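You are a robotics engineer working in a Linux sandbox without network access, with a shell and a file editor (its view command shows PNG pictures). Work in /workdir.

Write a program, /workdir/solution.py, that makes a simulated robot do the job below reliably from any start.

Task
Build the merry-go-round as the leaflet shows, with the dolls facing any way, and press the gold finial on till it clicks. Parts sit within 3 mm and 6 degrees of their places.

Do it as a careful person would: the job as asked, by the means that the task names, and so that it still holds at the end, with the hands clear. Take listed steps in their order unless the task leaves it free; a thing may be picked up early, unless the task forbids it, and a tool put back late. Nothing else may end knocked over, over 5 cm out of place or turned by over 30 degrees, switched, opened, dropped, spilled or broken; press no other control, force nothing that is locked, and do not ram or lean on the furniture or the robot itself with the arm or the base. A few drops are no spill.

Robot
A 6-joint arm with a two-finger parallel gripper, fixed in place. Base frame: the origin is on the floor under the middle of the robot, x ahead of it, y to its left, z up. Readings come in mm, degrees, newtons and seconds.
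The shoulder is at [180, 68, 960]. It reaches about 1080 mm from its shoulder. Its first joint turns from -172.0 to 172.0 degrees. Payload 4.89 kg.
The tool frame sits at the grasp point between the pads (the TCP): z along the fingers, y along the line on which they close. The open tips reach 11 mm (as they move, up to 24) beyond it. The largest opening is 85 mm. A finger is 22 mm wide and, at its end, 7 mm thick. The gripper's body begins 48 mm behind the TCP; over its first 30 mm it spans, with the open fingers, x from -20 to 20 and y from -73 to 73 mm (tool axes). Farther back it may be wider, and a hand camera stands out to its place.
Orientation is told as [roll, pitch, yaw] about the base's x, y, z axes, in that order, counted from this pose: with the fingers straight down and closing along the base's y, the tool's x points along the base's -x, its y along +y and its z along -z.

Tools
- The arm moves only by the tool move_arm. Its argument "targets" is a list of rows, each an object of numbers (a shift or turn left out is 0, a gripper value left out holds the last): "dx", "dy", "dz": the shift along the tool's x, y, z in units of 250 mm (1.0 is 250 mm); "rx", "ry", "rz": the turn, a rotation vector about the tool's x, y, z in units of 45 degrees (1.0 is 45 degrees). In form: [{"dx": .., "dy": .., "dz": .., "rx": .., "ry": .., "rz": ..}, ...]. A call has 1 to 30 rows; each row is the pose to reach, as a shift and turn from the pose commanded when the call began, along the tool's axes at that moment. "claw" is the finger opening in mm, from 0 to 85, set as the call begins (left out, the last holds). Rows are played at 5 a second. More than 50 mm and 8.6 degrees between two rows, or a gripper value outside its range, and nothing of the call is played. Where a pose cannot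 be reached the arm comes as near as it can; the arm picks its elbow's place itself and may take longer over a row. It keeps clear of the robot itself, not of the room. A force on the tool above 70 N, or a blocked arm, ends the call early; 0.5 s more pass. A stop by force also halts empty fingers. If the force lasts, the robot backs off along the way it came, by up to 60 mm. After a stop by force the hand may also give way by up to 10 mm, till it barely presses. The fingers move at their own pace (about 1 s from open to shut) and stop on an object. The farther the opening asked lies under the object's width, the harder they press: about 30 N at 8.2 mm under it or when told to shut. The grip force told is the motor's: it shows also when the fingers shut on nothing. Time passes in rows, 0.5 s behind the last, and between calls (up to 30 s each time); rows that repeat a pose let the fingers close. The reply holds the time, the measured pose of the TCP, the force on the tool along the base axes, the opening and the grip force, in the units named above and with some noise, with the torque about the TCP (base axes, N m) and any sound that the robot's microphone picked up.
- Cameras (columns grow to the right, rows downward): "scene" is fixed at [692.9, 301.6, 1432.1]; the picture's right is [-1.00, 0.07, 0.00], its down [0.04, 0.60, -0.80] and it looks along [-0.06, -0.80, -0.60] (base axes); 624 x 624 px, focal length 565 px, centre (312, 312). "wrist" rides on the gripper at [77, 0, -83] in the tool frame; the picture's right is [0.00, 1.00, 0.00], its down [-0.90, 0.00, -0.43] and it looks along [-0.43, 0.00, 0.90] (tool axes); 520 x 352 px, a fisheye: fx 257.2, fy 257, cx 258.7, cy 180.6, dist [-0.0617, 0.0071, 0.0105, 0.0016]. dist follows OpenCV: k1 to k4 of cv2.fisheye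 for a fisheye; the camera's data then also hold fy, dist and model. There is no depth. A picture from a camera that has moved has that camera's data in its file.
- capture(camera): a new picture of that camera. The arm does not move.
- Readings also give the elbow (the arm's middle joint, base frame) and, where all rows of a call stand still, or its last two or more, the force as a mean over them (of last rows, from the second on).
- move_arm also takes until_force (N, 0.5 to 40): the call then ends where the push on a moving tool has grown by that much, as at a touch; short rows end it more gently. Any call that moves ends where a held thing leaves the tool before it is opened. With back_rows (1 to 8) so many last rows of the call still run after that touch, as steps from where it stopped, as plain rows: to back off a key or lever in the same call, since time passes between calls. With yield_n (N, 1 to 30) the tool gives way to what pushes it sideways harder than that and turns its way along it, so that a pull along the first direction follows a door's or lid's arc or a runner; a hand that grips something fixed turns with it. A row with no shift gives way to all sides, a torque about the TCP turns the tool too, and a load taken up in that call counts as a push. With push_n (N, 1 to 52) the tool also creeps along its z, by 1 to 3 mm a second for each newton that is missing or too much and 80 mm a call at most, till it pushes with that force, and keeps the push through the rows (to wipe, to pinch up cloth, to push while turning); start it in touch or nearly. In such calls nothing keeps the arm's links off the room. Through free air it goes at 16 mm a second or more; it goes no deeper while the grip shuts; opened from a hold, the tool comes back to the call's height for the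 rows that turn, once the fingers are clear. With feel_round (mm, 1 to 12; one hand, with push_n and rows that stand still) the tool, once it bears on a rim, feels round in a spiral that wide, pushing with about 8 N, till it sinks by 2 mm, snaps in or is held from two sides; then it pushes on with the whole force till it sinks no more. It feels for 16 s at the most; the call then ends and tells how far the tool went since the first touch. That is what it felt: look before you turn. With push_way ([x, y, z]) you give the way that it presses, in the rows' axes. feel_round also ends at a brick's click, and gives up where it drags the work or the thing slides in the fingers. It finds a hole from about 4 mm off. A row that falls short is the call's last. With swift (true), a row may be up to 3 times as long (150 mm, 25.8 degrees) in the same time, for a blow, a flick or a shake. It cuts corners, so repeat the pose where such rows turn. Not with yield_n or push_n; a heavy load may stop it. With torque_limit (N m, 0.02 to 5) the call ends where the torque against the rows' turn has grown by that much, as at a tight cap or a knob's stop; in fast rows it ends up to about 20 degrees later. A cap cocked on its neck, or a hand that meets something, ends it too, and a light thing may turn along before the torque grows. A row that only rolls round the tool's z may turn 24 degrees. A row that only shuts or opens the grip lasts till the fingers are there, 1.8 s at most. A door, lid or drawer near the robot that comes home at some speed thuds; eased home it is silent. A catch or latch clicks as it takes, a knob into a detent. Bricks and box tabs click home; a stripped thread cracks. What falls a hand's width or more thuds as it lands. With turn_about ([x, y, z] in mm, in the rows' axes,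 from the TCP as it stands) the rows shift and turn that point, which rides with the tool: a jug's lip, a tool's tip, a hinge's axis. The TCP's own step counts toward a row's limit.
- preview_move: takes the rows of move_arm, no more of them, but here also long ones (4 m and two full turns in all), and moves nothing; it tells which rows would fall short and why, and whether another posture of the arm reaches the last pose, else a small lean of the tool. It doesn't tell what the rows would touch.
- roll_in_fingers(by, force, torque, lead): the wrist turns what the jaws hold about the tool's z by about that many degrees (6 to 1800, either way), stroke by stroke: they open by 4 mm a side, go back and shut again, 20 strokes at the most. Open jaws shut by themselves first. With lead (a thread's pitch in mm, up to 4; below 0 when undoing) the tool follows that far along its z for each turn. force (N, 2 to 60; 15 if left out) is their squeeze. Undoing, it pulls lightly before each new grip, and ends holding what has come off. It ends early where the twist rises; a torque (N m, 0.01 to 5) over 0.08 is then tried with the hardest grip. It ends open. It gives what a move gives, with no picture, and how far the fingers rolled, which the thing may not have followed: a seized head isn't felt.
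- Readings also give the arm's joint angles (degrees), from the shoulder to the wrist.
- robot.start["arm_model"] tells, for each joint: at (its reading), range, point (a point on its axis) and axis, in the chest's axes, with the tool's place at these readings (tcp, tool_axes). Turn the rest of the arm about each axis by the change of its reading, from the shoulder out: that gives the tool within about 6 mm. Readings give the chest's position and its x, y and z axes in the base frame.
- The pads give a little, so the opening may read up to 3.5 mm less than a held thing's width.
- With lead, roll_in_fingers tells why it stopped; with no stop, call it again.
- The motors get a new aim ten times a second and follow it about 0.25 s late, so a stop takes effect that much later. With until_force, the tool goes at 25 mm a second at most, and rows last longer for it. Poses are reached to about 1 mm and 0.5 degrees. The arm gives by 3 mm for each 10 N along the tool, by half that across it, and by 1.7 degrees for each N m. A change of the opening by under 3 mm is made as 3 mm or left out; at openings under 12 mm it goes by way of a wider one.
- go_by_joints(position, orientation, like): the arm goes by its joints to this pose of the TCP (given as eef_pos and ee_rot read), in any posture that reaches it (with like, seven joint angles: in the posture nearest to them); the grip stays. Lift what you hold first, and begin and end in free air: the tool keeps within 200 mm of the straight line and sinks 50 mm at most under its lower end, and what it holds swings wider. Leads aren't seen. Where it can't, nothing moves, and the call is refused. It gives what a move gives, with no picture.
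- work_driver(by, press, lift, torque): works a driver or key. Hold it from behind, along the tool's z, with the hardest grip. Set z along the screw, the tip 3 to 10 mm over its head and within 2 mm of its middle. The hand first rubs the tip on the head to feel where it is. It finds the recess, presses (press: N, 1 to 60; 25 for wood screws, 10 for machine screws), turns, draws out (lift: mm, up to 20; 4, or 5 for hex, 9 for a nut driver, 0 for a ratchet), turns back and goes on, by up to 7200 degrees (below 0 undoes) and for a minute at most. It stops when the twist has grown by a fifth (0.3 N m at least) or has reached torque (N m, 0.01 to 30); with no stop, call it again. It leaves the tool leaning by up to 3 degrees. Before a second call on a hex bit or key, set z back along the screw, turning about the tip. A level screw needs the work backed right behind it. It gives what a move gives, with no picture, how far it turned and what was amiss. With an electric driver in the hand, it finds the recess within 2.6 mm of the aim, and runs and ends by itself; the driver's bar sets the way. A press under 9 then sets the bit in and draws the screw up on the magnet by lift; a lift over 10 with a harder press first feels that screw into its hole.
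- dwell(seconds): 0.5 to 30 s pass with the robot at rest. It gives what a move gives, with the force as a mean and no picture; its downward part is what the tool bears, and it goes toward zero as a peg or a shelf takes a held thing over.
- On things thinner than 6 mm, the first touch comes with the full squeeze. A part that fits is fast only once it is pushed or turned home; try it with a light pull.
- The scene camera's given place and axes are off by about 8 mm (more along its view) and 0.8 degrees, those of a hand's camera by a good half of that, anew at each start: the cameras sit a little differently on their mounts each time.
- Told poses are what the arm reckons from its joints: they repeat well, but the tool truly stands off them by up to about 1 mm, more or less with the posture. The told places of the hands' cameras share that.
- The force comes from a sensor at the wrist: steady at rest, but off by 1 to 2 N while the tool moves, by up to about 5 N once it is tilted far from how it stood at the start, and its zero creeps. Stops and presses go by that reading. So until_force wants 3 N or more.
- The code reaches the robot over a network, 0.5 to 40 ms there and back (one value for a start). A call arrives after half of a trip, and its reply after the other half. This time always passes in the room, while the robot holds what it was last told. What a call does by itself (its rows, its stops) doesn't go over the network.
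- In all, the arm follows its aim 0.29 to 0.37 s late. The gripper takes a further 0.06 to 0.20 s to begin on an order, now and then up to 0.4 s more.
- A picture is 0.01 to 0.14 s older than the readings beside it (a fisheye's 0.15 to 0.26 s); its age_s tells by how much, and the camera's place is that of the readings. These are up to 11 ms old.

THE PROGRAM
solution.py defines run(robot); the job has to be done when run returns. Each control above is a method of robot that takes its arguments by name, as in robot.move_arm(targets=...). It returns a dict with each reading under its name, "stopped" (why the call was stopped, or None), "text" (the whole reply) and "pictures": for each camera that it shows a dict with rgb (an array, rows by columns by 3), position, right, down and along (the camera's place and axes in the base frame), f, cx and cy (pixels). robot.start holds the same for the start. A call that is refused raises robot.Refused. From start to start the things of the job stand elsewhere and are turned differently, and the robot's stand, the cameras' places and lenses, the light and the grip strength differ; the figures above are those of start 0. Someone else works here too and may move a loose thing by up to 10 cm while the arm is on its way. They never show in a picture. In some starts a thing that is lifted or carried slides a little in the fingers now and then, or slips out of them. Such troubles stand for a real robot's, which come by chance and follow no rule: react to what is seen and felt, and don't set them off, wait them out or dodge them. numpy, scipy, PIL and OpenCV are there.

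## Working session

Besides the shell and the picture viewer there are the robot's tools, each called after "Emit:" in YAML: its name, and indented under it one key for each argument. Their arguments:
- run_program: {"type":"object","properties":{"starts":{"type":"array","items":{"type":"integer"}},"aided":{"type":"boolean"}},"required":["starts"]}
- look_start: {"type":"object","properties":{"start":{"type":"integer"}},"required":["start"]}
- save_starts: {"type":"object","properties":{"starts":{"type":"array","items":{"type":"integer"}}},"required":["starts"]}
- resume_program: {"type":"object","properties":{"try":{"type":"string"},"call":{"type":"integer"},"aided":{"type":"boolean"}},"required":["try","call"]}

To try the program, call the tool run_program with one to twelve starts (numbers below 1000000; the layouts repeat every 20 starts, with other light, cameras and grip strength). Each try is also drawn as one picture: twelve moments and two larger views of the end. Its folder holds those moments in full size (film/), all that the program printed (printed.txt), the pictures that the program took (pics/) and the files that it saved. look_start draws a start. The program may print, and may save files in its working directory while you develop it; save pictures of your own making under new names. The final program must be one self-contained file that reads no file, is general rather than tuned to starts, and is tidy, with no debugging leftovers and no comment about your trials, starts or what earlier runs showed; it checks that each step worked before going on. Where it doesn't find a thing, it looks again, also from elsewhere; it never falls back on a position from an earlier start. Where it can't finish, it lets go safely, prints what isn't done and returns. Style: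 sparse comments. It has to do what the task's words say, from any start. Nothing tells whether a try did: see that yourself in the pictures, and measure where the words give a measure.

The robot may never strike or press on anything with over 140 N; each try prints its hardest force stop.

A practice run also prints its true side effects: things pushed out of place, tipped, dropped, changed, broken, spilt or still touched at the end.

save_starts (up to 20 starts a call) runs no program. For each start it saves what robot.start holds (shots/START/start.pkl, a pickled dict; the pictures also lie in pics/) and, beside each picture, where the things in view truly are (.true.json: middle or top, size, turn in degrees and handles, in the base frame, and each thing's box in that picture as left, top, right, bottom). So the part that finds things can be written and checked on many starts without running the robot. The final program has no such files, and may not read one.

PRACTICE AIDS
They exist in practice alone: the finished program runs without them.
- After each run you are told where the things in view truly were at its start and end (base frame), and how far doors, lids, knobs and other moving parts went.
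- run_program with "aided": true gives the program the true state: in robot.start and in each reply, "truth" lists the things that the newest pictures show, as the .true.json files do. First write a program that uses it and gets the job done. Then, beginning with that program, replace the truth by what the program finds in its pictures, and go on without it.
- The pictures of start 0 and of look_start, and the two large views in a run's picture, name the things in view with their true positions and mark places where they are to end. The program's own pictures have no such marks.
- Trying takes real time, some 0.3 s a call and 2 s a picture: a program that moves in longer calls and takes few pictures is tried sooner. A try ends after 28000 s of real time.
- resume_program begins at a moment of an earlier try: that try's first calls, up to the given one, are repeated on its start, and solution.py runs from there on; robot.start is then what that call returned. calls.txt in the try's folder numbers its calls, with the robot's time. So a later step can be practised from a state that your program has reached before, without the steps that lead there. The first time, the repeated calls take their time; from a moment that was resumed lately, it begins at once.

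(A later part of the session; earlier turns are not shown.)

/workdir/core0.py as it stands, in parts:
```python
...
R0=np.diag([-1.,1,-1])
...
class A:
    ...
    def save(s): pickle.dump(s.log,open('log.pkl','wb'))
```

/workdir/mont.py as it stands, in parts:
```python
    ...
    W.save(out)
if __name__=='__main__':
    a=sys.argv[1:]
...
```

Emit:
run_program:
  starts: [0,1,2,3,4,6]
  aided: true

```text
start 0: the program ran to its end; ended at 29 s after 25 calls; force stops 0; side effects: none; picture: runs/004_start0/film.png
truly, at the start (base frame, mm): bearing ring middle [490.0, -858.0, 752.0], turned 162.0 degrees; round deck middle [841.0, -354.0, 764.0], turned -135.0 degrees; striped centre column middle [273.0, -746.0, 768.0], turned -176.0 degrees; red tub middle [691.0, -210.0, 759.0], turned 145.0 degrees; yellow peg doll middle [389.0, -621.0, 776.0], turned -158.0 degrees; canopy pole middle [902.0, -195.0, 790.0], turned -135.0 degrees; blue tub middle [774.0, -188.0, 759.0], turned -135.0 degrees; green peg doll middle [471.0, -495.0, 776.0], turned -152.0 degrees; canopy pole middle [933.0, -226.0, 790.0], turned -135.0 degrees; red tub middle [742.0, -267.0, 759.0], turned 126.0 degrees; yellow peg doll middle [458.0, -567.0, 776.0], turned -150.0 degrees; canopy pole middle [965.0, -258.0, 790.0], turned -135.0 degrees; blue tub middle [527.0, -433.0, 759.0], turned -92.0 degrees; green peg doll middle [417.0, -771.0, 776.0], turned -27.0 degrees; canopy pole middle [997.0, -290.0, 790.0], turned -135.0 degrees; striped canopy middle [513.0, -682.0, 773.0], turned -135.0 degrees
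truly, at the end (base frame, mm): bearing ring middle [490.0, -858.0, 752.0], turned 162.0 degrees; round deck middle [841.0, -354.0, 764.0], turned -135.0 degrees; striped centre column middle [273.0, -746.0, 768.0], turned -176.0 degrees; red tub middle [691.0, -210.0, 759.0], turned 145.0 degrees; yellow peg doll middle [389.0, -621.0, 776.0], turned -158.0 degrees; canopy pole middle [902.0, -195.0, 790.0], turned -135.0 degrees; blue tub middle [774.0, -188.0, 759.0], turned -135.0 degrees; green peg doll middle [471.0, -495.0, 776.0], turned -152.0 degrees; canopy pole middle [933.0, -226.0, 790.0], turned -135.0 degrees; red tub middle [742.0, -267.0, 759.0], turned 126.0 degrees; yellow peg doll middle [458.0, -567.0, 776.0], turned -150.0 degrees; canopy pole middle [965.0, -258.0, 790.0], turned -135.0 degrees; blue tub middle [527.0, -433.0, 759.0], turned -92.0 degrees; green peg doll middle [417.0, -771.0, 776.0], turned -27.0 degrees; canopy pole middle [997.0, -290.0, 790.0], turned -135.0 degrees; striped canopy middle [513.0, -682.0, 773.0], turned -135.0 degrees
1.1 [ 354.7 -246.5 1080. ] err [-0.1 -0.1 -0.6] [0. 0. 0.] [0.0, -0.1, 0.1] 85.1 0.1
3.8 [ 686.3 -538.3 1059.8] err [ 0.   0.2 -0.9] [ 0.07  0.21 -0.03] [0.9, 0.0, -1.0] 85.1 0.0
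4.8 [ 686.3 -538.3 1059.8] err [-0.2  0.2 -0.5] [ 0.    0.14 -0.03] [1.2, -0.1, -1.0] 85.1 0.1
7.6 [ 876.5 -360.8 1017.3] err [-0.9 -0.9 -0.4] [-0.06  0.06  0.26] [2.2, -0.4, -1.3] 85.1 0.2
8.6 [ 876.5 -360.8 1017.3] err [-0.9 -1.  -0.4] [-0.06  0.06  0.26] [2.2, -0.6, -1.2] 85.1 0.0
12.0 [ 797.2 -380.2  997. ] err [-0.1  0.4  0. ] [ 0.16  0.15 -0.1 ] [0.1, 0.0, 0.4] 85.1 0.1
13.0 [ 797.2 -380.2  997. ] err [-0.2  0.4  0.1] [ 0.16  0.15 -0.1 ] [0.3, 0.0, 0.3] 85.1 0.1
15.1 [ 575.3 -583.7 1075.9] err [-1.1  0.1 -0.3] [ 0.28 -0.29  0.16] [1.3, 1.0, -1.1] 85.1 0.1
16.1 [ 575.3 -583.7 1075.9] err [-0.6  0.2 -0.4] [ 0.12 -0.18  0.16] [1.3, 1.5, -1.0] 85.1 0.0
18.0 [ 415.4 -762.1  997. ] err [-0.6  0.3  0.1] [-0.09  0.03 -0.3 ] [-0.3, -0.1, -0.1] 85.1 0.0
19.0 [ 415.4 -762.1  997. ] err [-0.3  0.5 -0.3] [-0.06  0.13 -0.3 ] [0.1, 0.0, 0.1] 85.1 0.0
21.5 [ 480.5 -756.8 1017.3] err [ 0.2  0.8 -0.6] [0.01 0.13 0.06] [1.9, -0.7, -1.1] 85.1 0.0
22.5 [ 480.5 -756.8 1017.3] err [-0.1  0.6 -0.7] [ 0.01  0.13 -0.14] [1.8, -0.6, -1.4] 85.1 0.0
25.2 [ 534.  -630.4 1001.6] err [-0.   0.7 -0. ] [-0.09 -0.05 -0.02] [0.5, -0.7, -0.2] 85.1 0.1
26.2 [ 534.  -630.4 1001.6] err [-0.1  0.7  0.1] [-0.09 -0.05 -0.12] [0.1, -0.8, 0.1] 85.1 0.2
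28.4 [ 708.4 -408.  1046.6] err [-0.2  0.3 -0. ] [ 0.  -0.   0.1] [-0.5, -1.0, -0.2] 85.1 0.1
29.5 [ 708.4 -408.  1046.6] err [-0.2  0.3 -0. ] [ 0.06 -0.08  0.1 ] [-0.3, -0.9, -0.2] 85.1 0.1

start 1: the program ran to its end; ended at 29 s after 25 calls; force stops 0; side effects: none; picture: runs/004_start1/film.png
truly, at the start (base frame, mm): bearing ring middle [239.0, -789.0, 752.0], turned -121.0 degrees; round deck middle [691.0, -328.0, 764.0], turned -59.0 degrees; striped centre column middle [153.0, -598.0, 776.0], turned -14.0 degrees; red tub middle [598.0, -121.0, 756.0], turned -47.0 degrees; yellow peg doll middle [369.0, -475.0, 776.0], turned 74.0 degrees; canopy pole middle [760.0, -195.0, 790.0], turned -135.0 degrees; blue tub middle [633.0, -188.0, 759.0], turned -135.0 degrees; green peg doll middle [391.0, -426.0, 776.0], turned 0.0 degrees; canopy pole middle [792.0, -226.0, 790.0], turned -135.0 degrees; red tub middle [580.0, -241.0, 759.0], turned -135.0 degrees; yellow peg doll middle [246.0, -595.0, 776.0], turned -115.0 degrees; canopy pole middle [824.0, -258.0, 790.0], turned -135.0 degrees; blue tub middle [462.0, -385.0, 759.0], turned -27.0 degrees; green peg doll middle [142.0, -697.0, 776.0], turned 45.0 degrees; canopy pole middle [856.0, -290.0, 790.0], turned -135.0 degrees; striped canopy middle [371.0, -682.0, 773.0], turned -135.0 degrees
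truly, at the end (base frame, mm): bearing ring middle [239.0, -789.0, 752.0], turned -121.0 degrees; round deck middle [691.0, -328.0, 764.0], turned -59.0 degrees; striped centre column middle [153.0, -598.0, 776.0], turned -14.0 degrees; red tub middle [598.0, -121.0, 756.0], turned -47.0 degrees; yellow peg doll middle [369.0, -475.0, 776.0], turned 74.0 degrees; canopy pole middle [760.0, -195.0, 790.0], turned -135.0 degrees; blue tub middle [633.0, -188.0, 759.0], turned -135.0 degrees; green peg doll middle [391.0, -426.0, 776.0], turned 0.0 degrees; canopy pole middle [792.0, -226.0, 790.0], turned -135.0 degrees; red tub middle [580.0, -241.0, 759.0], turned -135.0 degrees; yellow peg doll middle [246.0, -595.0, 776.0], turned -115.0 degrees; canopy pole middle [824.0, -258.0, 790.0], turned -135.0 degrees; blue tub middle [462.0, -385.0, 759.0], turned -27.0 degrees; green peg doll middle [142.0, -697.0, 776.0], turned 45.0 degrees; canopy pole middle [856.0, -290.0, 790.0], turned -135.0 degrees; striped canopy middle [371.0, -682.0, 773.0], turned -135.0 degrees
1.0 [  54.2 -531.8 1080. ] err [-0.1  0.2  0.1] [0. 0. 0.] [0.4, -0.4, -0.2] 85.2 0.0
4.7 [ 544.3 -538.3 1059.8] err [-0.6  0.4  0.3] [-0.21  0.07  0.05] [-0.6, 0.6, -1.5] 85.2 0.0
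5.7 [ 544.3 -538.3 1059.8] err [-0.6  0.4  0.2] [-0.21  0.07  0.05] [-0.5, 0.5, -1.2] 85.2 0.1
7.5 [ 734.5 -360.8 1017.3] err [-0.4 -0.3  1.3] [ 0.01  0.13 -0.14] [-0.6, 1.2, -2.2] 85.2 0.1
8.5 [ 734.5 -360.8 1017.3] err [-0.7 -0.5  1.2] [ 0.13  0.01 -0.06] [-0.9, 1.0, -2.4] 85.2 0.0
10.9 [ 655.2 -380.2  997. ] err [-0.9  0.   1.4] [ 0.06 -0.13 -0.  ] [0.4, 0.0, 0.1] 85.2 0.0
11.9 [ 655.2 -380.2  997. ] err [-1.  -0.3  1.5] [0.03 0.09 0.2 ] [0.2, -0.2, -0.1] 85.2 0.1
14.0 [ 433.3 -583.7 1075.9] err [-1.3 -0.5  0.9] [ 0.15 -0.48  0.06] [-0.3, 0.7, -2.4] 85.2 0.1
15.0 [ 433.3 -583.7 1075.9] err [-1.  -0.2  0.9] [ 0.04 -0.12  0.06] [0.1, 0.9, -2.3] 85.2 0.2
17.6 [ 273.4 -762.1  997. ] err [0.3 0.2 0.4] [-0.13 -0.06  0.1 ] [0.5, -0.2, 0.0] 85.2 0.2
18.6 [ 273.4 -762.1  997. ] err [0.3 0.2 0.4] [-0.13 -0.06  0.1 ] [0.3, -0.3, 0.0] 85.2 0.1
21.1 [ 338.5 -756.8 1017.3] err [0.9 0.2 0.1] [-0.26  0.26  0.03] [-0.9, 1.7, -2.4] 85.2 0.0
22.1 [ 338.5 -756.8 1017.3] err [ 0.8  0.2 -0.1] [-0.13  0.13 -0.08] [-0.9, 1.6, -2.4] 85.2 0.0
24.7 [ 392.  -630.4 1001.6] err [0.1 0.3 0.6] [-0.02 -0.36  0.16] [-0.2, 0.1, 0.2] 85.2 0.0
25.7 [ 392.  -630.4 1001.6] err [0.1 0.1 0.5] [ 0.07 -0.31  0.08] [-0.3, 0.3, 0.2] 85.2 0.2
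27.8 [ 566.4 -408.  1046.6] err [0.1 1.1 0.3] [-0.13  0.15 -0.  ] [-0.3, 0.6, 1.4] 85.2 0.0
28.8 [ 566.4 -408.  1046.6] err [-0.   1.   0.3] [-0.   -0.13 -0.05] [-0.3, 0.7, 1.4] 85.2 0.0

start 2: the program ran to its end; ended at 28 s after 25 calls; force stops 0; side effects: none; picture: runs/004_start2/film.png
truly, at the start (base frame, mm): bearing ring middle [272.0, -866.0, 752.0], turned -135.0 degrees; round deck middle [650.0, -415.0, 764.0], turned -24.0 degrees; striped centre column middle [219.0, -789.0, 776.0], turned -43.0 degrees; red tub middle [857.0, -276.0, 755.0], turned 86.0 degrees; yellow peg doll middle [351.0, -525.0, 776.0], turned 4.0 degrees; canopy pole middle [725.0, -230.0, 790.0], turned -135.0 degrees; blue tub middle [598.0, -223.0, 759.0], turned -135.0 degrees; green peg doll middle [413.0, -461.0, 776.0], turned 32.0 degrees; canopy pole middle [757.0, -262.0, 790.0], turned -135.0 degrees; red tub middle [569.0, -279.0, 759.0], turned 129.0 degrees; yellow peg doll middle [204.0, -675.0, 776.0], turned 85.0 degrees; canopy pole middle [788.0, -293.0, 790.0], turned -135.0 degrees; blue tub middle [461.0, -372.0, 759.0], turned -22.0 degrees; green peg doll middle [81.0, -664.0, 776.0], turned 78.0 degrees; canopy pole middle [820.0, -325.0, 790.0], turned -135.0 degrees; striped canopy middle [336.0, -718.0, 773.0], turned -135.0 degrees
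truly, at the end (base frame, mm): bearing ring middle [272.0, -866.0, 752.0], turned -135.0 degrees; round deck middle [650.0, -415.0, 764.0], turned -24.0 degrees; striped centre column middle [219.0, -789.0, 776.0], turned -43.0 degrees; red tub middle [857.0, -276.0, 755.0], turned 86.0 degrees; yellow peg doll middle [351.0, -525.0, 776.0], turned 4.0 degrees; canopy pole middle [725.0, -230.0, 790.0], turned -135.0 degrees; blue tub middle [598.0, -223.0, 759.0], turned -135.0 degrees; green peg doll middle [413.0, -461.0, 776.0], turned 32.0 degrees; canopy pole middle [757.0, -262.0, 790.0], turned -135.0 degrees; red tub middle [569.0, -279.0, 759.0], turned 129.0 degrees; yellow peg doll middle [204.0, -675.0, 776.0], turned 85.0 degrees; canopy pole middle [788.0, -293.0, 790.0], turned -135.0 degrees; blue tub middle [461.0, -372.0, 759.0], turned -22.0 degrees; green peg doll middle [81.0, -664.0, 776.0], turned 78.0 degrees; canopy pole middle [820.0, -325.0, 790.0], turned -135.0 degrees; striped canopy middle [336.0, -718.0, 773.0], turned -135.0 degrees
1.1 [  96.7 -439.6 1080. ] err [-0.1 -0.1 -0.1] [-0.1  0.   0. ] [0.5, 0.0, 0.4] 85.2 0.0
3.7 [ 509.3 -573.3 1059.8] err [ 0.9  0.8 -0.3] [0.08 0.35 0.05] [0.3, 0.1, 0.2] 85.2 0.0
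4.7 [ 509.3 -573.3 1059.8] err [ 0.5  0.6 -0.4] [0.   0.14 0.07] [0.0, -0.2, 0.5] 85.2 0.0
6.7 [ 699.5 -395.8 1017.3] err [-0.2  0.7 -0.3] [ 0.21  0.21 -0.1 ] [0.3, 0.0, -0.4] 85.2 0.1
7.7 [ 699.5 -395.8 1017.3] err [-0.3  0.5 -0.3] [ 0.28  0.15 -0.06] [0.4, -0.3, -0.3] 85.2 0.0
10.2 [ 620.2 -415.2  997. ] err [-0.3  0.  -0.5] [ 0.07  0.19 -0.1 ] [0.9, 0.6, 0.5] 85.2 0.2
11.2 [ 620.2 -415.2  997. ] err [-0.2  0.3 -0.4] [ 0.07  0.19 -0.  ] [0.8, 0.3, 0.7] 85.2 0.1
13.3 [ 398.3 -618.7 1075.9] err [-0.4  0.4 -0.1] [ 0.2  -0.24 -0.04] [1.1, -1.2, -0.5] 85.2 0.0
14.3 [ 398.3 -618.7 1075.9] err [-0.2  0.5 -0.4] [ 0.04 -0.12 -0.04] [1.4, -0.7, -0.4] 85.2 0.0
16.3 [ 238.4 -797.1  997. ] err [ 0.   0.9 -0.4] [ 0.   0.  -0.1] [0.3, 0.1, 0.0] 85.2 0.1
17.3 [ 238.4 -797.1  997. ] err [ 0.2  0.9 -0.2] [-0.06  0.13 -0.1 ] [0.2, -0.1, -0.2] 85.2 0.2
19.8 [ 303.5 -791.8 1017.3] err [0.2 0.7 0.5] [-0.19  0.19  0.27] [-0.5, -0.6, -0.6] 85.2 0.1
20.8 [ 303.5 -791.8 1017.3] err [0.1 0.7 0.6] [-0.13  0.13  0.22] [-0.7, -0.7, -0.5] 85.2 0.0
23.4 [ 357.  -665.4 1001.6] err [-0.   0.5  0.2] [-0.22 -0.01  0.07] [-0.3, 0.0, 0.9] 85.2 0.0
24.5 [ 357.  -665.4 1001.6] err [-0.2  0.2  0.2] [-0.14  0.04 -0.02] [-0.2, 0.2, 0.9] 85.2 0.1
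26.7 [ 531.4 -443.  1046.6] err [ 0.3  0.6 -0.1] [-0.06  0.21  0.05] [-0.3, 0.7, 1.3] 85.2 0.0
27.7 [ 531.4 -443.  1046.6] err [ 0.2  0.5 -0.1] [0.   0.26 0.1 ] [-0.4, 0.7, 1.3] 85.2 0.0

start 3: the program ran to its end; ended at 28 s after 25 calls; force stops 0; side effects: none; picture: runs/004_start3/film.png
truly, at the start (base frame, mm): bearing ring middle [55.0, -573.0, 752.0], turned -74.0 degrees; round deck middle [647.0, -255.0, 764.0], turned -157.0 degrees; striped centre column middle [100.0, -641.0, 768.0], turned -39.0 degrees; red tub middle [631.0, -14.0, 759.0], turned -121.0 degrees; yellow peg doll middle [226.0, -469.0, 776.0], turned -34.0 degrees; canopy pole middle [725.0, -88.0, 790.0], turned -135.0 degrees; blue tub middle [598.0, -81.0, 759.0], turned -135.0 degrees; green peg doll middle [202.0, -529.0, 776.0], turned 69.0 degrees; canopy pole middle [757.0, -120.0, 790.0], turned -135.0 degrees; red tub middle [544.0, -134.0, 759.0], turned -135.0 degrees; yellow peg doll middle [450.0, -512.0, 776.0], turned -165.0 degrees; canopy pole middle [788.0, -152.0, 790.0], turned -135.0 degrees; blue tub middle [399.0, -304.0, 759.0], turned -80.0 degrees; green peg doll middle [134.0, -669.0, 768.0], turned -129.0 degrees; canopy pole middle [820.0, -184.0, 790.0], turned -135.0 degrees; striped canopy middle [336.0, -576.0, 773.0], turned -135.0 degrees
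truly, at the end (base frame, mm): bearing ring middle [55.0, -573.0, 752.0], turned -74.0 degrees; round deck middle [647.0, -255.0, 764.0], turned -157.0 degrees; striped centre column middle [100.0, -641.0, 768.0], turned -39.0 degrees; red tub middle [631.0, -14.0, 759.0], turned -121.0 degrees; yellow peg doll middle [226.0, -469.0, 776.0], turned -34.0 degrees; canopy pole middle [725.0, -88.0, 790.0], turned -135.0 degrees; blue tub middle [598.0, -81.0, 759.0], turned -135.0 degrees; green peg doll middle [202.0, -529.0, 776.0], turned 69.0 degrees; canopy pole middle [757.0, -120.0, 790.0], turned -135.0 degrees; red tub middle [544.0, -134.0, 759.0], turned -135.0 degrees; yellow peg doll middle [450.0, -512.0, 776.0], turned -165.0 degrees; canopy pole middle [788.0, -152.0, 790.0], turned -135.0 degrees; blue tub middle [399.0, -304.0, 759.0], turned -80.0 degrees; green peg doll middle [134.0, -669.0, 768.0], turned -129.0 degrees; canopy pole middle [820.0, -184.0, 790.0], turned -135.0 degrees; striped canopy middle [336.0, -576.0, 773.0], turned -135.0 degrees
1.1 [ 326.8 -529.1 1080. ] err [-0.2  0.1  0.2] [0. 0. 0.] [-0.1, 0.2, -0.2] 85.2 0.1
3.2 [ 509.3 -431.3 1059.8] err [ 0.2  0.4 -0.3] [-0.14 -0.14 -0.2 ] [-0.1, 0.2, -0.3] 85.2 0.1
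4.2 [ 509.3 -431.3 1059.8] err [ 0.   0.3 -0.3] [-0.14 -0.14 -0.1 ] [-0.3, 0.3, -0.5] 85.2 0.1
6.2 [ 699.5 -253.8 1017.3] err [0.2 0.1 0.2] [ 0.07  0.07 -0.1 ] [-0.4, 0.3, -0.7] 85.2 0.0
7.2 [ 699.5 -253.8 1017.3] err [0.3 0.2 0.2] [ 0.13  0.01 -0.06] [-0.3, 0.3, -0.8] 85.2 0.0
9.6 [ 620.2 -273.2  997. ] err [ 0.2  0.4 -0.2] [ 0.13  0.06 -0.2 ] [0.1, 0.3, -0.1] 85.2 0.1
10.6 [ 620.2 -273.2  997. ] err [0.4 0.2 0.2] [ 0.16  0.15 -0.2 ] [0.0, 0.4, 0.1] 85.2 0.0
12.7 [ 398.3 -476.7 1075.9] err [-0.1  0.2  0.6] [ 0.11 -0.36 -0.11] [0.8, -0.9, 0.1] 85.2 0.1
13.7 [ 398.3 -476.7 1075.9] err [0.  0.2 0.3] [-0.01 -0.18 -0.17] [1.1, -0.6, -0.3] 85.2 0.0
16.4 [ 238.4 -655.1  997. ] err [0.3 0.1 0.7] [ 0.03  0.09 -0.  ] [-0.1, 0.4, 0.0] 85.2 0.1
17.4 [ 238.4 -655.1  997. ] err [0.4 0.1 0.7] [ 0.03  0.09 -0.  ] [0.0, 0.5, 0.1] 85.2 0.1
20.7 [ 303.5 -649.8 1017.3] err [ 0.4 -0.   0.2] [0.08 0.21 0.06] [-0.4, 0.3, -0.7] 85.2 0.1
21.7 [ 303.5 -649.8 1017.3] err [ 0.4 -0.   0.1] [0.08 0.21 0.06] [-0.3, 0.3, -0.6] 85.2 0.1
24.4 [ 357.  -523.4 1001.6] err [-0.3  0.1  0.3] [-0.21 -0.23  0.15] [-0.2, 0.7, 0.1] 85.2 0.0
25.4 [ 357.  -523.4 1001.6] err [-0.5 -0.1  0.1] [-0.07 -0.27  0.06] [-0.3, 0.3, -0.2] 85.2 0.0
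27.4 [ 531.4 -301.  1046.6] err [-0.   0.1  0.5] [-0.2  -0.03  0.  ] [-1.2, 0.7, 0.2] 85.2 0.1
28.4 [ 531.4 -301.  1046.6] err [-0.   0.   0.5] [-0.   -0.13  0.05] [-1.1, 0.5, 0.1] 85.2 0.0

start 4: the program ran to its end; ended at 27 s after 25 calls; force stops 0; side effects: none; picture: runs/004_start4/film.png
truly, at the start (base frame, mm): bearing ring middle [343.0, -866.0, 752.0], turned -135.0 degrees; round deck middle [718.0, -365.0, 764.0], turned 47.0 degrees; striped centre column middle [213.0, -850.0, 754.0], turned -39.0 degrees; red tub middle [574.0, -222.0, 757.0], turned -133.0 degrees; yellow peg doll middle [662.0, -591.0, 776.0], turned 88.0 degrees; canopy pole middle [795.0, -230.0, 790.0], turned -135.0 degrees; blue tub middle [668.0, -223.0, 759.0], turned -135.0 degrees; green peg doll middle [444.0, -496.0, 776.0], turned -179.0 degrees; canopy pole middle [827.0, -262.0, 790.0], turned -135.0 degrees; red tub middle [615.0, -276.0, 759.0], turned -135.0 degrees; yellow peg doll middle [296.0, -644.0, 776.0], turned -16.0 degrees; canopy pole middle [859.0, -293.0, 790.0], turned -135.0 degrees; blue tub middle [540.0, -409.0, 759.0], turned -33.0 degrees; green peg doll middle [154.0, -687.0, 776.0], turned -6.0 degrees; canopy pole middle [891.0, -325.0, 790.0], turned -135.0 degrees; striped canopy middle [407.0, -718.0, 773.0], turned -135.0 degrees
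truly, at the end (base frame, mm): bearing ring middle [343.0, -866.0, 752.0], turned -135.0 degrees; round deck middle [718.0, -365.0, 764.0], turned 47.0 degrees; striped centre column middle [213.0, -850.0, 754.0], turned -39.0 degrees; red tub middle [574.0, -222.0, 757.0], turned -133.0 degrees; yellow peg doll middle [662.0, -591.0, 776.0], turned 88.0 degrees; canopy pole middle [795.0, -230.0, 790.0], turned -135.0 degrees; blue tub middle [668.0, -223.0, 759.0], turned -135.0 degrees; green peg doll middle [444.0, -496.0, 776.0], turned -179.0 degrees; canopy pole middle [827.0, -262.0, 790.0], turned -135.0 degrees; red tub middle [615.0, -276.0, 759.0], turned -135.0 degrees; yellow peg doll middle [296.0, -644.0, 776.0], turned -16.0 degrees; canopy pole middle [859.0, -293.0, 790.0], turned -135.0 degrees; blue tub middle [540.0, -409.0, 759.0], turned -33.0 degrees; green peg doll middle [154.0, -687.0, 776.0], turned -6.0 degrees; canopy pole middle [891.0, -325.0, 790.0], turned -135.0 degrees; striped canopy middle [407.0, -718.0, 773.0], turned -135.0 degrees
1.1 [ 453.8 -372.3 1080. ] err [ 0.3  0.2 -0.1] [0. 0. 0.] [0.1, -0.2, 0.1] 85.2 0.0
3.1 [ 579.3 -573.3 1059.8] err [ 0.1  0.4 -0.3] [0.14 0.   0.03] [-0.1, -0.5, 0.0] 85.2 0.0
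4.1 [ 579.3 -573.3 1059.8] err [0.1 0.5 0.1] [-0.   -0.14  0.03] [0.0, -0.2, 0.1] 85.2 0.1
6.0 [ 769.5 -395.8 1017.3] err [ 0.3  0.3 -0. ] [-0.07 -0.07 -0.3 ] [0.2, -0.8, 0.6] 85.2 0.0
7.0 [ 769.5 -395.8 1017.3] err [ 0.3  0.3 -0.1] [-0.08 -0.21 -0.26] [0.2, -1.0, 1.0] 85.2 0.2
9.7 [ 690.2 -415.2  997. ] err [ 0.2 -0.4  0.5] [0. 0. 0.] [-0.2, 0.1, 0.3] 85.2 0.1
10.7 [ 690.2 -415.2  997. ] err [ 0.4 -0.2  0.3] [0.03 0.09 0.1 ] [0.0, 0.1, 0.0] 85.2 0.1
12.9 [ 468.3 -618.7 1075.9] err [-0.1  0.1  0.2] [ 0.29 -0.11  0.14] [-1.0, 0.1, 1.0] 85.2 0.1
13.9 [ 468.3 -618.7 1075.9] err [0.  0.2 0.1] [0.13 0.01 0.14] [-0.5, 0.2, 1.2] 85.2 0.0
15.8 [ 308.4 -797.1  997. ] err [ 0.3 -0.1  0.3] [-0.03  0.22  0.1 ] [-0.2, 0.4, -0.2] 85.2 0.0
16.8 [ 308.4 -797.1  997. ] err [ 0.6 -0.  -0.1] [-0.03  0.22  0.1 ] [0.2, 0.6, 0.1] 85.2 0.2
19.4 [ 373.5 -791.8 1017.3] err [0.2 0.4 0.2] [-0.08 -0.21  0.04] [0.3, -0.6, 0.5] 85.2 0.0
20.4 [ 373.5 -791.8 1017.3] err [0.1 0.5 0.1] [-0.08 -0.21 -0.06] [0.3, -0.6, 0.7] 85.2 0.0
23.1 [ 427.  -665.4 1001.6] err [-0.3 -0.2  0.2] [-0.12 -0.19 -0.03] [0.0, 0.0, 0.0] 85.2 0.1
24.1 [ 427.  -665.4 1001.6] err [-0.3 -0.2  0.2] [-0.04 -0.14 -0.02] [0.1, -0.4, 0.2] 85.2 0.0
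26.3 [ 601.4 -443.  1046.6] err [0.6 0.3 0.2] [-0.2   0.1   0.05] [-1.0, -0.5, -0.7] 85.2 0.1
27.3 [ 601.4 -443.  1046.6] err [ 0.6  0.  -0.1] [-0.13  0.02  0.05] [-0.6, -0.4, -0.8] 85.2 0.1

start 6: the program ran to its end; ended at 30 s after 25 calls; force stops 0; side effects: none; picture: runs/004_start6/film.png
truly, at the start (base frame, mm): bearing ring middle [362.0, -812.0, 752.0], turned -52.0 degrees; round deck middle [735.0, -318.0, 764.0], turned -135.0 degrees; striped centre column middle [177.0, -756.0, 754.0], turned -41.0 degrees; red tub middle [684.0, -62.0, 759.0], turned 59.0 degrees; yellow peg doll middle [298.0, -536.0, 776.0], turned -130.0 degrees; canopy pole middle [795.0, -159.0, 790.0], turned -135.0 degrees; blue tub middle [668.0, -152.0, 759.0], turned -135.0 degrees; green peg doll middle [503.0, -344.0, 776.0], turned 139.0 degrees; canopy pole middle [827.0, -191.0, 790.0], turned -135.0 degrees; red tub middle [615.0, -205.0, 759.0], turned -135.0 degrees; yellow peg doll middle [247.0, -569.0, 776.0], turned -135.0 degrees; canopy pole middle [859.0, -223.0, 790.0], turned -135.0 degrees; blue tub middle [576.0, -289.0, 759.0], turned -90.0 degrees; green peg doll middle [179.0, -611.0, 776.0], turned -7.0 degrees; canopy pole middle [891.0, -255.0, 790.0], turned -135.0 degrees; striped canopy middle [406.0, -647.0, 773.0], turned -135.0 degrees
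truly, at the end (base frame, mm): bearing ring middle [362.0, -812.0, 752.0], turned -52.0 degrees; round deck middle [735.0, -318.0, 764.0], turned -135.0 degrees; striped centre column middle [177.0, -756.0, 754.0], turned -41.0 degrees; red tub middle [684.0, -62.0, 759.0], turned 59.0 degrees; yellow peg doll middle [298.0, -536.0, 776.0], turned -130.0 degrees; canopy pole middle [795.0, -159.0, 790.0], turned -135.0 degrees; blue tub middle [668.0, -152.0, 759.0], turned -135.0 degrees; green peg doll middle [503.0, -344.0, 776.0], turned 139.0 degrees; canopy pole middle [827.0, -191.0, 790.0], turned -135.0 degrees; red tub middle [615.0, -205.0, 759.0], turned -135.0 degrees; yellow peg doll middle [247.0, -569.0, 776.0], turned -135.0 degrees; canopy pole middle [859.0, -223.0, 790.0], turned -135.0 degrees; blue tub middle [576.0, -289.0, 759.0], turned -90.0 degrees; green peg doll middle [179.0, -611.0, 776.0], turned -7.0 degrees; canopy pole middle [891.0, -255.0, 790.0], turned -135.0 degrees; striped canopy middle [406.0, -647.0, 773.0], turned -135.0 degrees
1.1 [ 597.5  -90.6 1080. ] err [ 0.1  0.2 -0.4] [0. 0. 0.] [0.1, -0.2, 0.5] 85.1 0.2
3.8 [ 579.3 -502.3 1059.8] err [-0.1 -0.1 -0.1] [ 0.28 -0.13  0.08] [0.6, 0.4, 0.4] 85.1 0.0
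4.8 [ 579.3 -502.3 1059.8] err [0.3 0.1 0. ] [0.  0.  0.1] [0.6, 1.0, 0.7] 85.1 0.1
7.6 [ 769.5 -324.8 1017.3] err [-0.5 -0.2  0.3] [ 0.01  0.13 -0.14] [0.4, 0.7, 0.8] 85.1 0.1
8.6 [ 769.5 -324.8 1017.3] err [-0.5 -0.2  0.2] [ 0.08  0.21 -0.14] [0.6, 0.8, 0.6] 85.1 0.0
12.1 [ 690.2 -344.2  997. ] err [0.6 0.  0.2] [-0.13 -0.06 -0.1 ] [0.3, 0.3, 0.4] 85.1 0.1
13.1 [ 690.2 -344.2  997. ] err [0.6 0.  0.2] [-0.13 -0.06 -0.1 ] [0.0, 0.3, 0.2] 85.1 0.1
15.2 [ 468.3 -547.7 1075.9] err [ 0.1  0.7 -0.2] [ 0.08 -0.24  0.03] [-0.3, 0.7, 0.0] 85.1 0.1
16.2 [ 468.3 -547.7 1075.9] err [ 0.5  0.8 -0.5] [-0.04 -0.06  0.06] [-0.1, 0.9, 0.0] 85.1 0.1
18.2 [ 308.4 -726.1  997. ] err [ 0.4  0.5 -0.4] [-0.06  0.13  0.2 ] [0.5, 0.1, 0.3] 85.1 0.0
19.2 [ 308.4 -726.1  997. ] err [ 0.4  0.5 -0.1] [-0.15  0.16  0.2 ] [0.4, -0.1, 0.3] 85.1 0.1
21.7 [ 373.5 -720.8 1017.3] err [ 1.2  0.2 -0. ] [-0.01 -0.13  0.14] [0.1, 1.3, 0.2] 85.1 0.0
22.8 [ 373.5 -720.8 1017.3] err [1.  0.1 0.1] [ 0.06 -0.2   0.08] [0.1, 1.1, 0.0] 85.1 0.1
25.4 [ 427.  -594.4 1001.6] err [ 0.6  0.6 -0.1] [ 0.14 -0.04  0.22] [-0.2, -0.4, 0.6] 85.1 0.0
26.5 [ 427.  -594.4 1001.6] err [ 0.5  0.4 -0. ] [ 0.14 -0.04  0.12] [0.0, -0.3, 0.2] 85.1 0.1
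28.7 [ 601.4 -372.  1046.6] err [ 0.3  0.9 -0. ] [-0.13  0.02  0.05] [0.5, 0.3, 0.3] 85.1 0.0
29.7 [ 601.4 -372.  1046.6] err [ 0.2  0.7 -0. ] [-0.13  0.02 -0.05] [0.6, 0.0, 0.5] 85.1 0.0
```

```bash
cd /workdir; ls -lt --time-style=full-iso runs | head; cat runs/*_start1/printed.txt
```

```text
total 32
drwxr-xr-x 4 agent agent 4096 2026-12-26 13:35:27.800975888 +0000 004_start0
drwxr-xr-x 4 agent agent 4096 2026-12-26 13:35:26.052975967 +0000 004_start2
drwxr-xr-x 4 agent agent 4096 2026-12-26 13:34:53.700977420 +0000 004_start6
drwxr-xr-x 4 agent agent 4096 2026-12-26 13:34:50.288977573 +0000 004_start1
drwxr-xr-x 4 agent agent 4096 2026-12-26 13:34:49.388977613 +0000 004_start3
drwxr-xr-x 4 agent agent 4096 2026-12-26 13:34:47.572977695 +0000 004_start4
drwxr-xr-x 4 agent agent 4096 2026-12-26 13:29:54.044990877 +0000 003_start0
drwxr-xr-x 3 agent agent 4096 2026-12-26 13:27:54.312996254 +0000 002_start14
1.0 [  54.2 -531.8 1080. ] err [-0.1  0.2  0.1] [0. 0. 0.] [0.4, -0.4, -0.2] 85.2 0.0
4.7 [ 544.3 -538.3 1059.8] err [-0.6  0.4  0.3] [-0.21  0.07  0.05] [-0.6, 0.6, -1.5] 85.2 0.0
5.7 [ 544.3 -538.3 1059.8] err [-0.6  0.4  0.2] [-0.21  0.07  0.05] [-0.5, 0.5, -1.2] 85.2 0.1
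7.5 [ 734.5 -360.8 1017.3] err [-0.4 -0.3  1.3] [ 0.01  0.13 -0.14] [-0.6, 1.2, -2.2] 85.2 0.1
8.5 [ 734.5 -360.8 1017.3] err [-0.7 -0.5  1.2] [ 0.13  0.01 -0.06] [-0.9, 1.0, -2.4] 85.2 0.0
10.9 [ 655.2 -380.2  997. ] err [-0.9  0.   1.4] [ 0.06 -0.13 -0.  ] [0.4, 0.0, 0.1] 85.2 0.0
11.9 [ 655.2 -380.2  997. ] err [-1.  -0.3  1.5] [0.03 0.09 0.2 ] [0.2, -0.2, -0.1] 85.2 0.1
14.0 [ 433.3 -583.7 1075.9] err [-1.3 -0.5  0.9] [ 0.15 -0.48  0.06] [-0.3, 0.7, -2.4] 85.2 0.1
15.0 [ 433.3 -583.7 1075.9] err [-1.  -0.2  0.9] [ 0.04 -0.12  0.06] [0.1, 0.9, -2.3] 85.2 0.2
17.6 [ 273.4 -762.1  997. ] err [0.3 0.2 0.4] [-0.13 -0.06  0.1 ] [0.5, -0.2, 0.0] 85.2 0.2
18.6 [ 273.4 -762.1  997. ] err [0.3 0.2 0.4] [-0.13 -0.06  0.1 ] [0.3, -0.3, 0.0] 85.2 0.1
21.1 [ 338.5 -756.8 1017.3] err [0.9 0.2 0.1] [-0.26  0.26  0.03] [-0.9, 1.7, -2.4] 85.2 0.0
22.1 [ 338.5 -756.8 1017.3] err [ 0.8  0.2 -0.1] [-0.13  0.13 -0.08] [-0.9, 1.6, -2.4] 85.2 0.0
24.7 [ 392.  -630.4 1001.6] err [0.1 0.3 0.6] [-0.02 -0.36  0.16] [-0.2, 0.1, 0.2] 85.2 0.0
25.7 [ 392.  -630.4 1001.6] err [0.1 0.1 0.5] [ 0.07 -0.31  0.08] [-0.3, 0.3, 0.2] 85.2 0.2
27.8 [ 566.4 -408.  1046.6] err [0.1 1.1 0.3] [-0.13  0.15 -0.  ] [-0.3, 0.6, 1.4] 85.2 0.0
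28.8 [ 566.4 -408.  1046.6] err [-0.   1.   0.3] [-0.   -0.13 -0.05] [-0.3, 0.7, 1.4] 85.2 0.0
```

```bash
cd /workdir
cat > vis0.py <<'EOF'
import numpy as np, cv2, pickle, json
from scipy.spatial.transform import Rotation as Rot
from scipy.optimize import least_squares
from scipy import ndimage as ndi
class View:
    def __init__(s,pic,mount=np.zeros(6)):
        s.rgb=pic['rgb']; s.img=s.rgb.astype(np.float32)
        s.p0=np.array(pic['position'],float); s.R0=Rot.from_matrix(np.array([pic['right'],pic['down'],pic['along']]).T).as_matrix()
        s.f=np.array([pic['f'],pic.get('fy',pic['f'])]); s.c=np.array([pic['cx'],pic['cy']]); s.k=pic.get('dist')
        s.set(mount)
    def set(s,m):
        s.p=s.p0+s.R0@m[:3]; s.R=s.R0@Rot.from_rotvec(m[3:6],degrees=True).as_matrix()
    def proj(s,P):
        q=(P-s.p)@s.R
        if s.k is None: return q[...,:2]/q[...,2:]*s.f+s.c
        r=np.hypot(q[...,0],q[...,1])+1e-9; t=np.arctan2(r,q[...,2]); t2=t*t; k=s.k
        return q[...,:2]*(t*(1+t2*(k[0]+t2*(k[1]+t2*(k[2]+t2*k[3]))))/r)[...,None]*s.f+s.c
    def ray(s,uv):
        a=(np.asarray(uv,float)-s.c)/s.f
        if s.k is None: d=np.concatenate([a,np.ones_like(a[...,:1])],-1)
        else:
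            r=np.linalg.norm(a,axis=-1,keepdims=True)+1e-9;t=r.copy();k=s.k
            for _ in range(8): t2=t*t; t=r/(1+t2*(k[0]+t2*(k[1]+t2*(k[2]+t2*k[3]))))
            d=np.concatenate([a/r*np.sin(t),np.cos(t)],-1)
        return d@s.R.T/np.linalg.norm(d,axis=-1,keepdims=True)
    def at(s,uv,img=None):
        uv=np.asarray(uv,np.float32); sh=uv.shape[:-1]; img=s.img if img is None else img
        u=uv.reshape(-1,uv.shape[-2],2)
        return cv2.remap(img,u,None,cv2.INTER_CUBIC).reshape(sh+img.shape[2:])
    def on(s,uv,z):
        d=s.ray(uv); return s.p+d*((z-s.p[2])/d[...,2:])
def loadpic(f):
    d=json.load(open(f.replace('.png','.json'))); d['rgb']=cv2.imread(f)[...,::-1].copy(); return d
def axes(yaw):
    c,s=np.cos(np.radians(yaw)),np.sin(np.radians(yaw)); return np.array([[c,s,0],[-s,c,0],[0,0,1.]])
def grid_start(v,z,ctr):
    g=np.arange(-200,200,1.5); P=np.stack(list(np.meshgrid(g+ctr[0],g+ctr[1]))+[np.full((len(g),)*2,z)],-1)
    im=v.at(v.proj(P)); L=np.log(im.mean(-1).clip(5))
    grey=cv2.erode(((np.ptp(im,axis=-1)<0.25*im.max(-1))&(im.max(-1)>45)).astype(np.uint8),np.ones((9,9)))
    rid=(cv2.GaussianBlur(L,(0,0),1)-cv2.GaussianBlur(L,(0,0),3)).clip(-.03,.03)*grey
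    m=grey>0; X=P[m][:,:2]-ctr[:2]; w=rid[m]; w=w-w.mean(); best=(0,)
    for yaw in np.arange(0,90,.5):
        a=X@axes(yaw)[:2,:2].T; F=[(w@np.exp(2j*np.pi*h*a/50)) for h in (1,2,3)]
        ph=np.arange(0,50,.5); S=sum((F[h-1][:,None]*np.exp(-2j*np.pi*h*ph/50)).real for h in (1,2,3))
        if S.max(1).sum()>best[0]: best=(S.max(1).sum(),yaw,ph[S.argmax(1)])
    return np.r_[ctr[:2]+best[2]@axes(best[1])[:2,:2],z,best[1]]
def grid_pts(g):
    a,b=np.meshgrid(np.arange(-10,11)*50.,np.arange(-500,500,50)[:,None]+np.array([12,25,38.])); a=a.ravel();b=b.ravel();o=0*a
    return np.r_[np.c_[a,b,o],np.c_[b,a,o]],np.r_[np.c_[o,o+1,o],np.c_[o+1,o,o]]
def ridges(v,g,reach):
    Q,T=grid_pts(g); A=axes(g[3]); P=Q@A+g[:3]
    uv=v.proj(P); t=v.proj(P+T@A)-uv; sc=np.linalg.norm(t,axis=1); t/=sc[:,None]; n=t[:,::-1]*[1,-1]
    ok=(np.linalg.norm(uv-v.c,axis=1)<235)&(uv[:,1]>8)&(uv[:,1]<343)&(np.linalg.norm(P-v.p,axis=1)<480)
    Q,uv,t,n=Q[ok],uv[ok],t[ok],n[ok]
    s=np.arange(-reach-4,reach+4.1,.5)
    pr=v.at(uv[:,None,None]+n[:,None,None]*s[:,None]+t[:,None,None]*np.arange(-3,4)[:,None,None]).mean(1)
    L=np.log(pr.mean(-1).clip(5)); r=-ndi.gaussian_filter1d(L,2.5,axis=1,order=2)[:,7:-7]
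    i=r[:,1:-1].argmax(1)+1; k=np.arange(len(i)); a,b,c=r[k,i-1],r[k,i],r[k,i+1]
    off=s[7:-7][i]+.25*(a-c)/np.minimum(a-2*b+c,-1e-9)
    ok=(b>.002)&(b>=a)&(b>=c)&((np.ptp(pr,axis=-1)/pr.max(-1).clip(1)).max(1)<.3)&(np.abs(L[:,0]-L[:,-1])<.08)&(np.ptp(L,axis=1)<.5)&(pr.mean((1,2))>45)
    return Q[ok],(uv+n*off[:,None])[ok],n[ok]
def calibrate(vs,g,verbose=False):
    x=np.r_[np.zeros(6),g]
    for reach in (7,4,2,2):
        obs=[ridges(v,x[6:],reach) for v in vs]
        def res(x,sep=False):
            out=[]
            for v,(Q,uv,n) in zip(vs,obs):
                v.set(x[:6]); out.append(((v.proj(Q@axes(x[9])+x[6:9])-uv)*n).sum(1))
            return out if sep else np.concatenate(out)
        x=least_squares(res,x,loss='soft_l1' if reach>3 else 'cauchy',f_scale=.4).x; r=res(x,True)
    if verbose: print([(len(a),round(float(np.median(np.abs(a))),2)) for a in r])
    return x,obs
if __name__=='__main__':
    np.set_printoptions(precision=2,suppress=True,linewidth=200)
    for s in (0,1,2,3,4,6):
        L=pickle.load(open(f'runs/004_start{s}/log.pkl','rb')); vs=[View(l['pic']) for l in L]
        g=grid_start(vs[0],748.,vs[0].p); x,obs=calibrate(vs,g,True); print(s,g,x)
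        np.save(f'runs/004_start{s}/cal.npy',x)
        if s in(0,1):
          for v,(Q,uv,n) in zip(vs,obs):
            def res(m): v.set(x[:6]+m); return ((v.proj(Q@axes(x[9])+x[6:9])-uv)*n).sum(1)
            r=least_squares(res,np.zeros(6),loss='cauchy',f_scale=.4); print('    ',r.x,np.median(np.abs(r.fun)).round(3))
EOF
time python3 vis0.py
```

```text
[(75, 0.3), (57, 0.44), (152, 0.23), (31, 0.7), (75, 0.47), (59, 0.3), (116, 0.27), (79, 0.16)]
0 [ 599.06 -443.3   748.     44.  ] [   4.72   -6.18    1.23   -0.74    0.44   -0.35  603.67 -441.58  741.54   44.95]
     [-0.27 -2.86 -0.09 -0.47  0.06  0.  ] 0.141
     [ 1.18 -4.31  0.3  -0.6   0.03  0.01] 0.15
     [ 0.04 -0.05 -0.33  0.07  0.06 -0.06] 0.173
     [-0.65 -2.1  -4.18 -0.24  0.11  0.03] 0.099
     [ 0.02  2.34  0.91  0.14 -0.13 -0.11] 0.203
     [-0.77 -3.59  0.66 -0.5  -0.08  0.05] 0.106
     [-0.36 -0.75 -0.77 -0.1   0.02 -0.03] 0.171
     [-0.31 -0.15 -1.24 -0.13  0.13  0.  ] 0.105
[(82, 0.3), (81, 0.33), (157, 0.23), (37, 0.67), (81, 0.46), (67, 0.44), (136, 0.2), (94, 0.17)]
1 [ 457.92 -439.39  748.     44.5 ] [   3.22   -0.81   12.25    0.51    0.08   -0.16  461.86 -440.46  741.08   44.96]
     [ 0.9  -4.98 -1.71 -0.87 -0.16  0.  ] 0.227
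     [ 1.33 -5.13 -0.94 -0.81  0.   -0.1 ] 0.162
     [-1.43 -1.16 -0.66 -0.16  0.23  0.12] 0.174
     [-2.79 -1.2  -3.76 -0.3   0.21  0.2 ] 0.087
     [-4.    1.64  0.25 -0.05  0.45  0.11] 0.154
     [-1.6  -3.92  0.27 -0.6   0.04  0.02] 0.16
     [-0.24  0.14 -0.01  0.05  0.03 -0.03] 0.175
     [ 1.37  1.69 -0.32  0.19 -0.07 -0.13] 0.138
[(68, 0.33), (52, 0.23), (155, 0.16), (42, 0.87), (72, 1.02), (59, 0.5), (162, 0.2), (83, 0.2)]
2 [ 426.82 -472.15  748.     45.5 ] [  -3.28    1.24    8.24    0.54   -0.53    0.52  426.59 -476.54  741.2    44.98]
[(9, 1.72), (4, 0.46), (20, 1.09), (23, 0.22), (7, 0.58), (0, nan), (141, 0.21), (83, 0.14)]
3 [ 449.69 -341.82  748.     45.5 ] [ -13.38    1.19   -3.86    0.01    0.14    0.17  438.7  -349.53  747.98   44.94]
[(39, 0.21), (29, 0.8), (59, 0.75), (27, 0.62), (47, 0.21), (32, 0.32), (64, 0.11), (29, 0.31)]
4 [ 509.42 -493.55  748.     45.5 ] [   2.42    1.74    2.34    0.42    0.06    0.22  512.62 -489.99  747.17   45.03]
[(36, 0.14), (31, 0.33), (71, 0.28), (26, 0.6), (56, 1.15), (41, 0.33), (141, 0.28), (43, 0.2)]
6 [ 504.37 -417.78  748.     44.5 ] [   0.75   -0.9     3.17   -0.49    0.12    0.64  501.5  -408.36  742.21   44.18]
numpy/_core/fromnumeric.py:3860: RuntimeWarning: Mean of empty slice.
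  return _methods._mean(a, axis=axis, dtype=dtype,
numpy/_core/_methods.py:144: RuntimeWarning: invalid value encountered in scalar divide
  ret = ret.dtype.type(ret / rcount)

real	0m12.584s
user	0m19.728s
sys	0m0.260s
```

```bash
cd /workdir; python3 - <<'EOF'
from vis0 import *
out=[]
for s,i in [(0,0),(0,1),(0,5),(3,0)]:
    L=pickle.load(open(f'runs/004_start{s}/log.pkl','rb')); v=View(L[i]['pic'])
    c=np.r_[View(L[0]['pic']).p[:2],748]
    a,b=np.meshgrid(np.arange(-520,520,.75),np.arange(-150,220,1.));P=c+np.stack([a,-b,0*a],-1)@axes(45)
    im=v.at(v.proj(P)); out.append(np.clip((im-30)*1.6,0,255))
cv2.imwrite('v/a.png',np.vstack(out)[...,::-1].astype(np.uint8))
EOF
```

```text
(no output)
```

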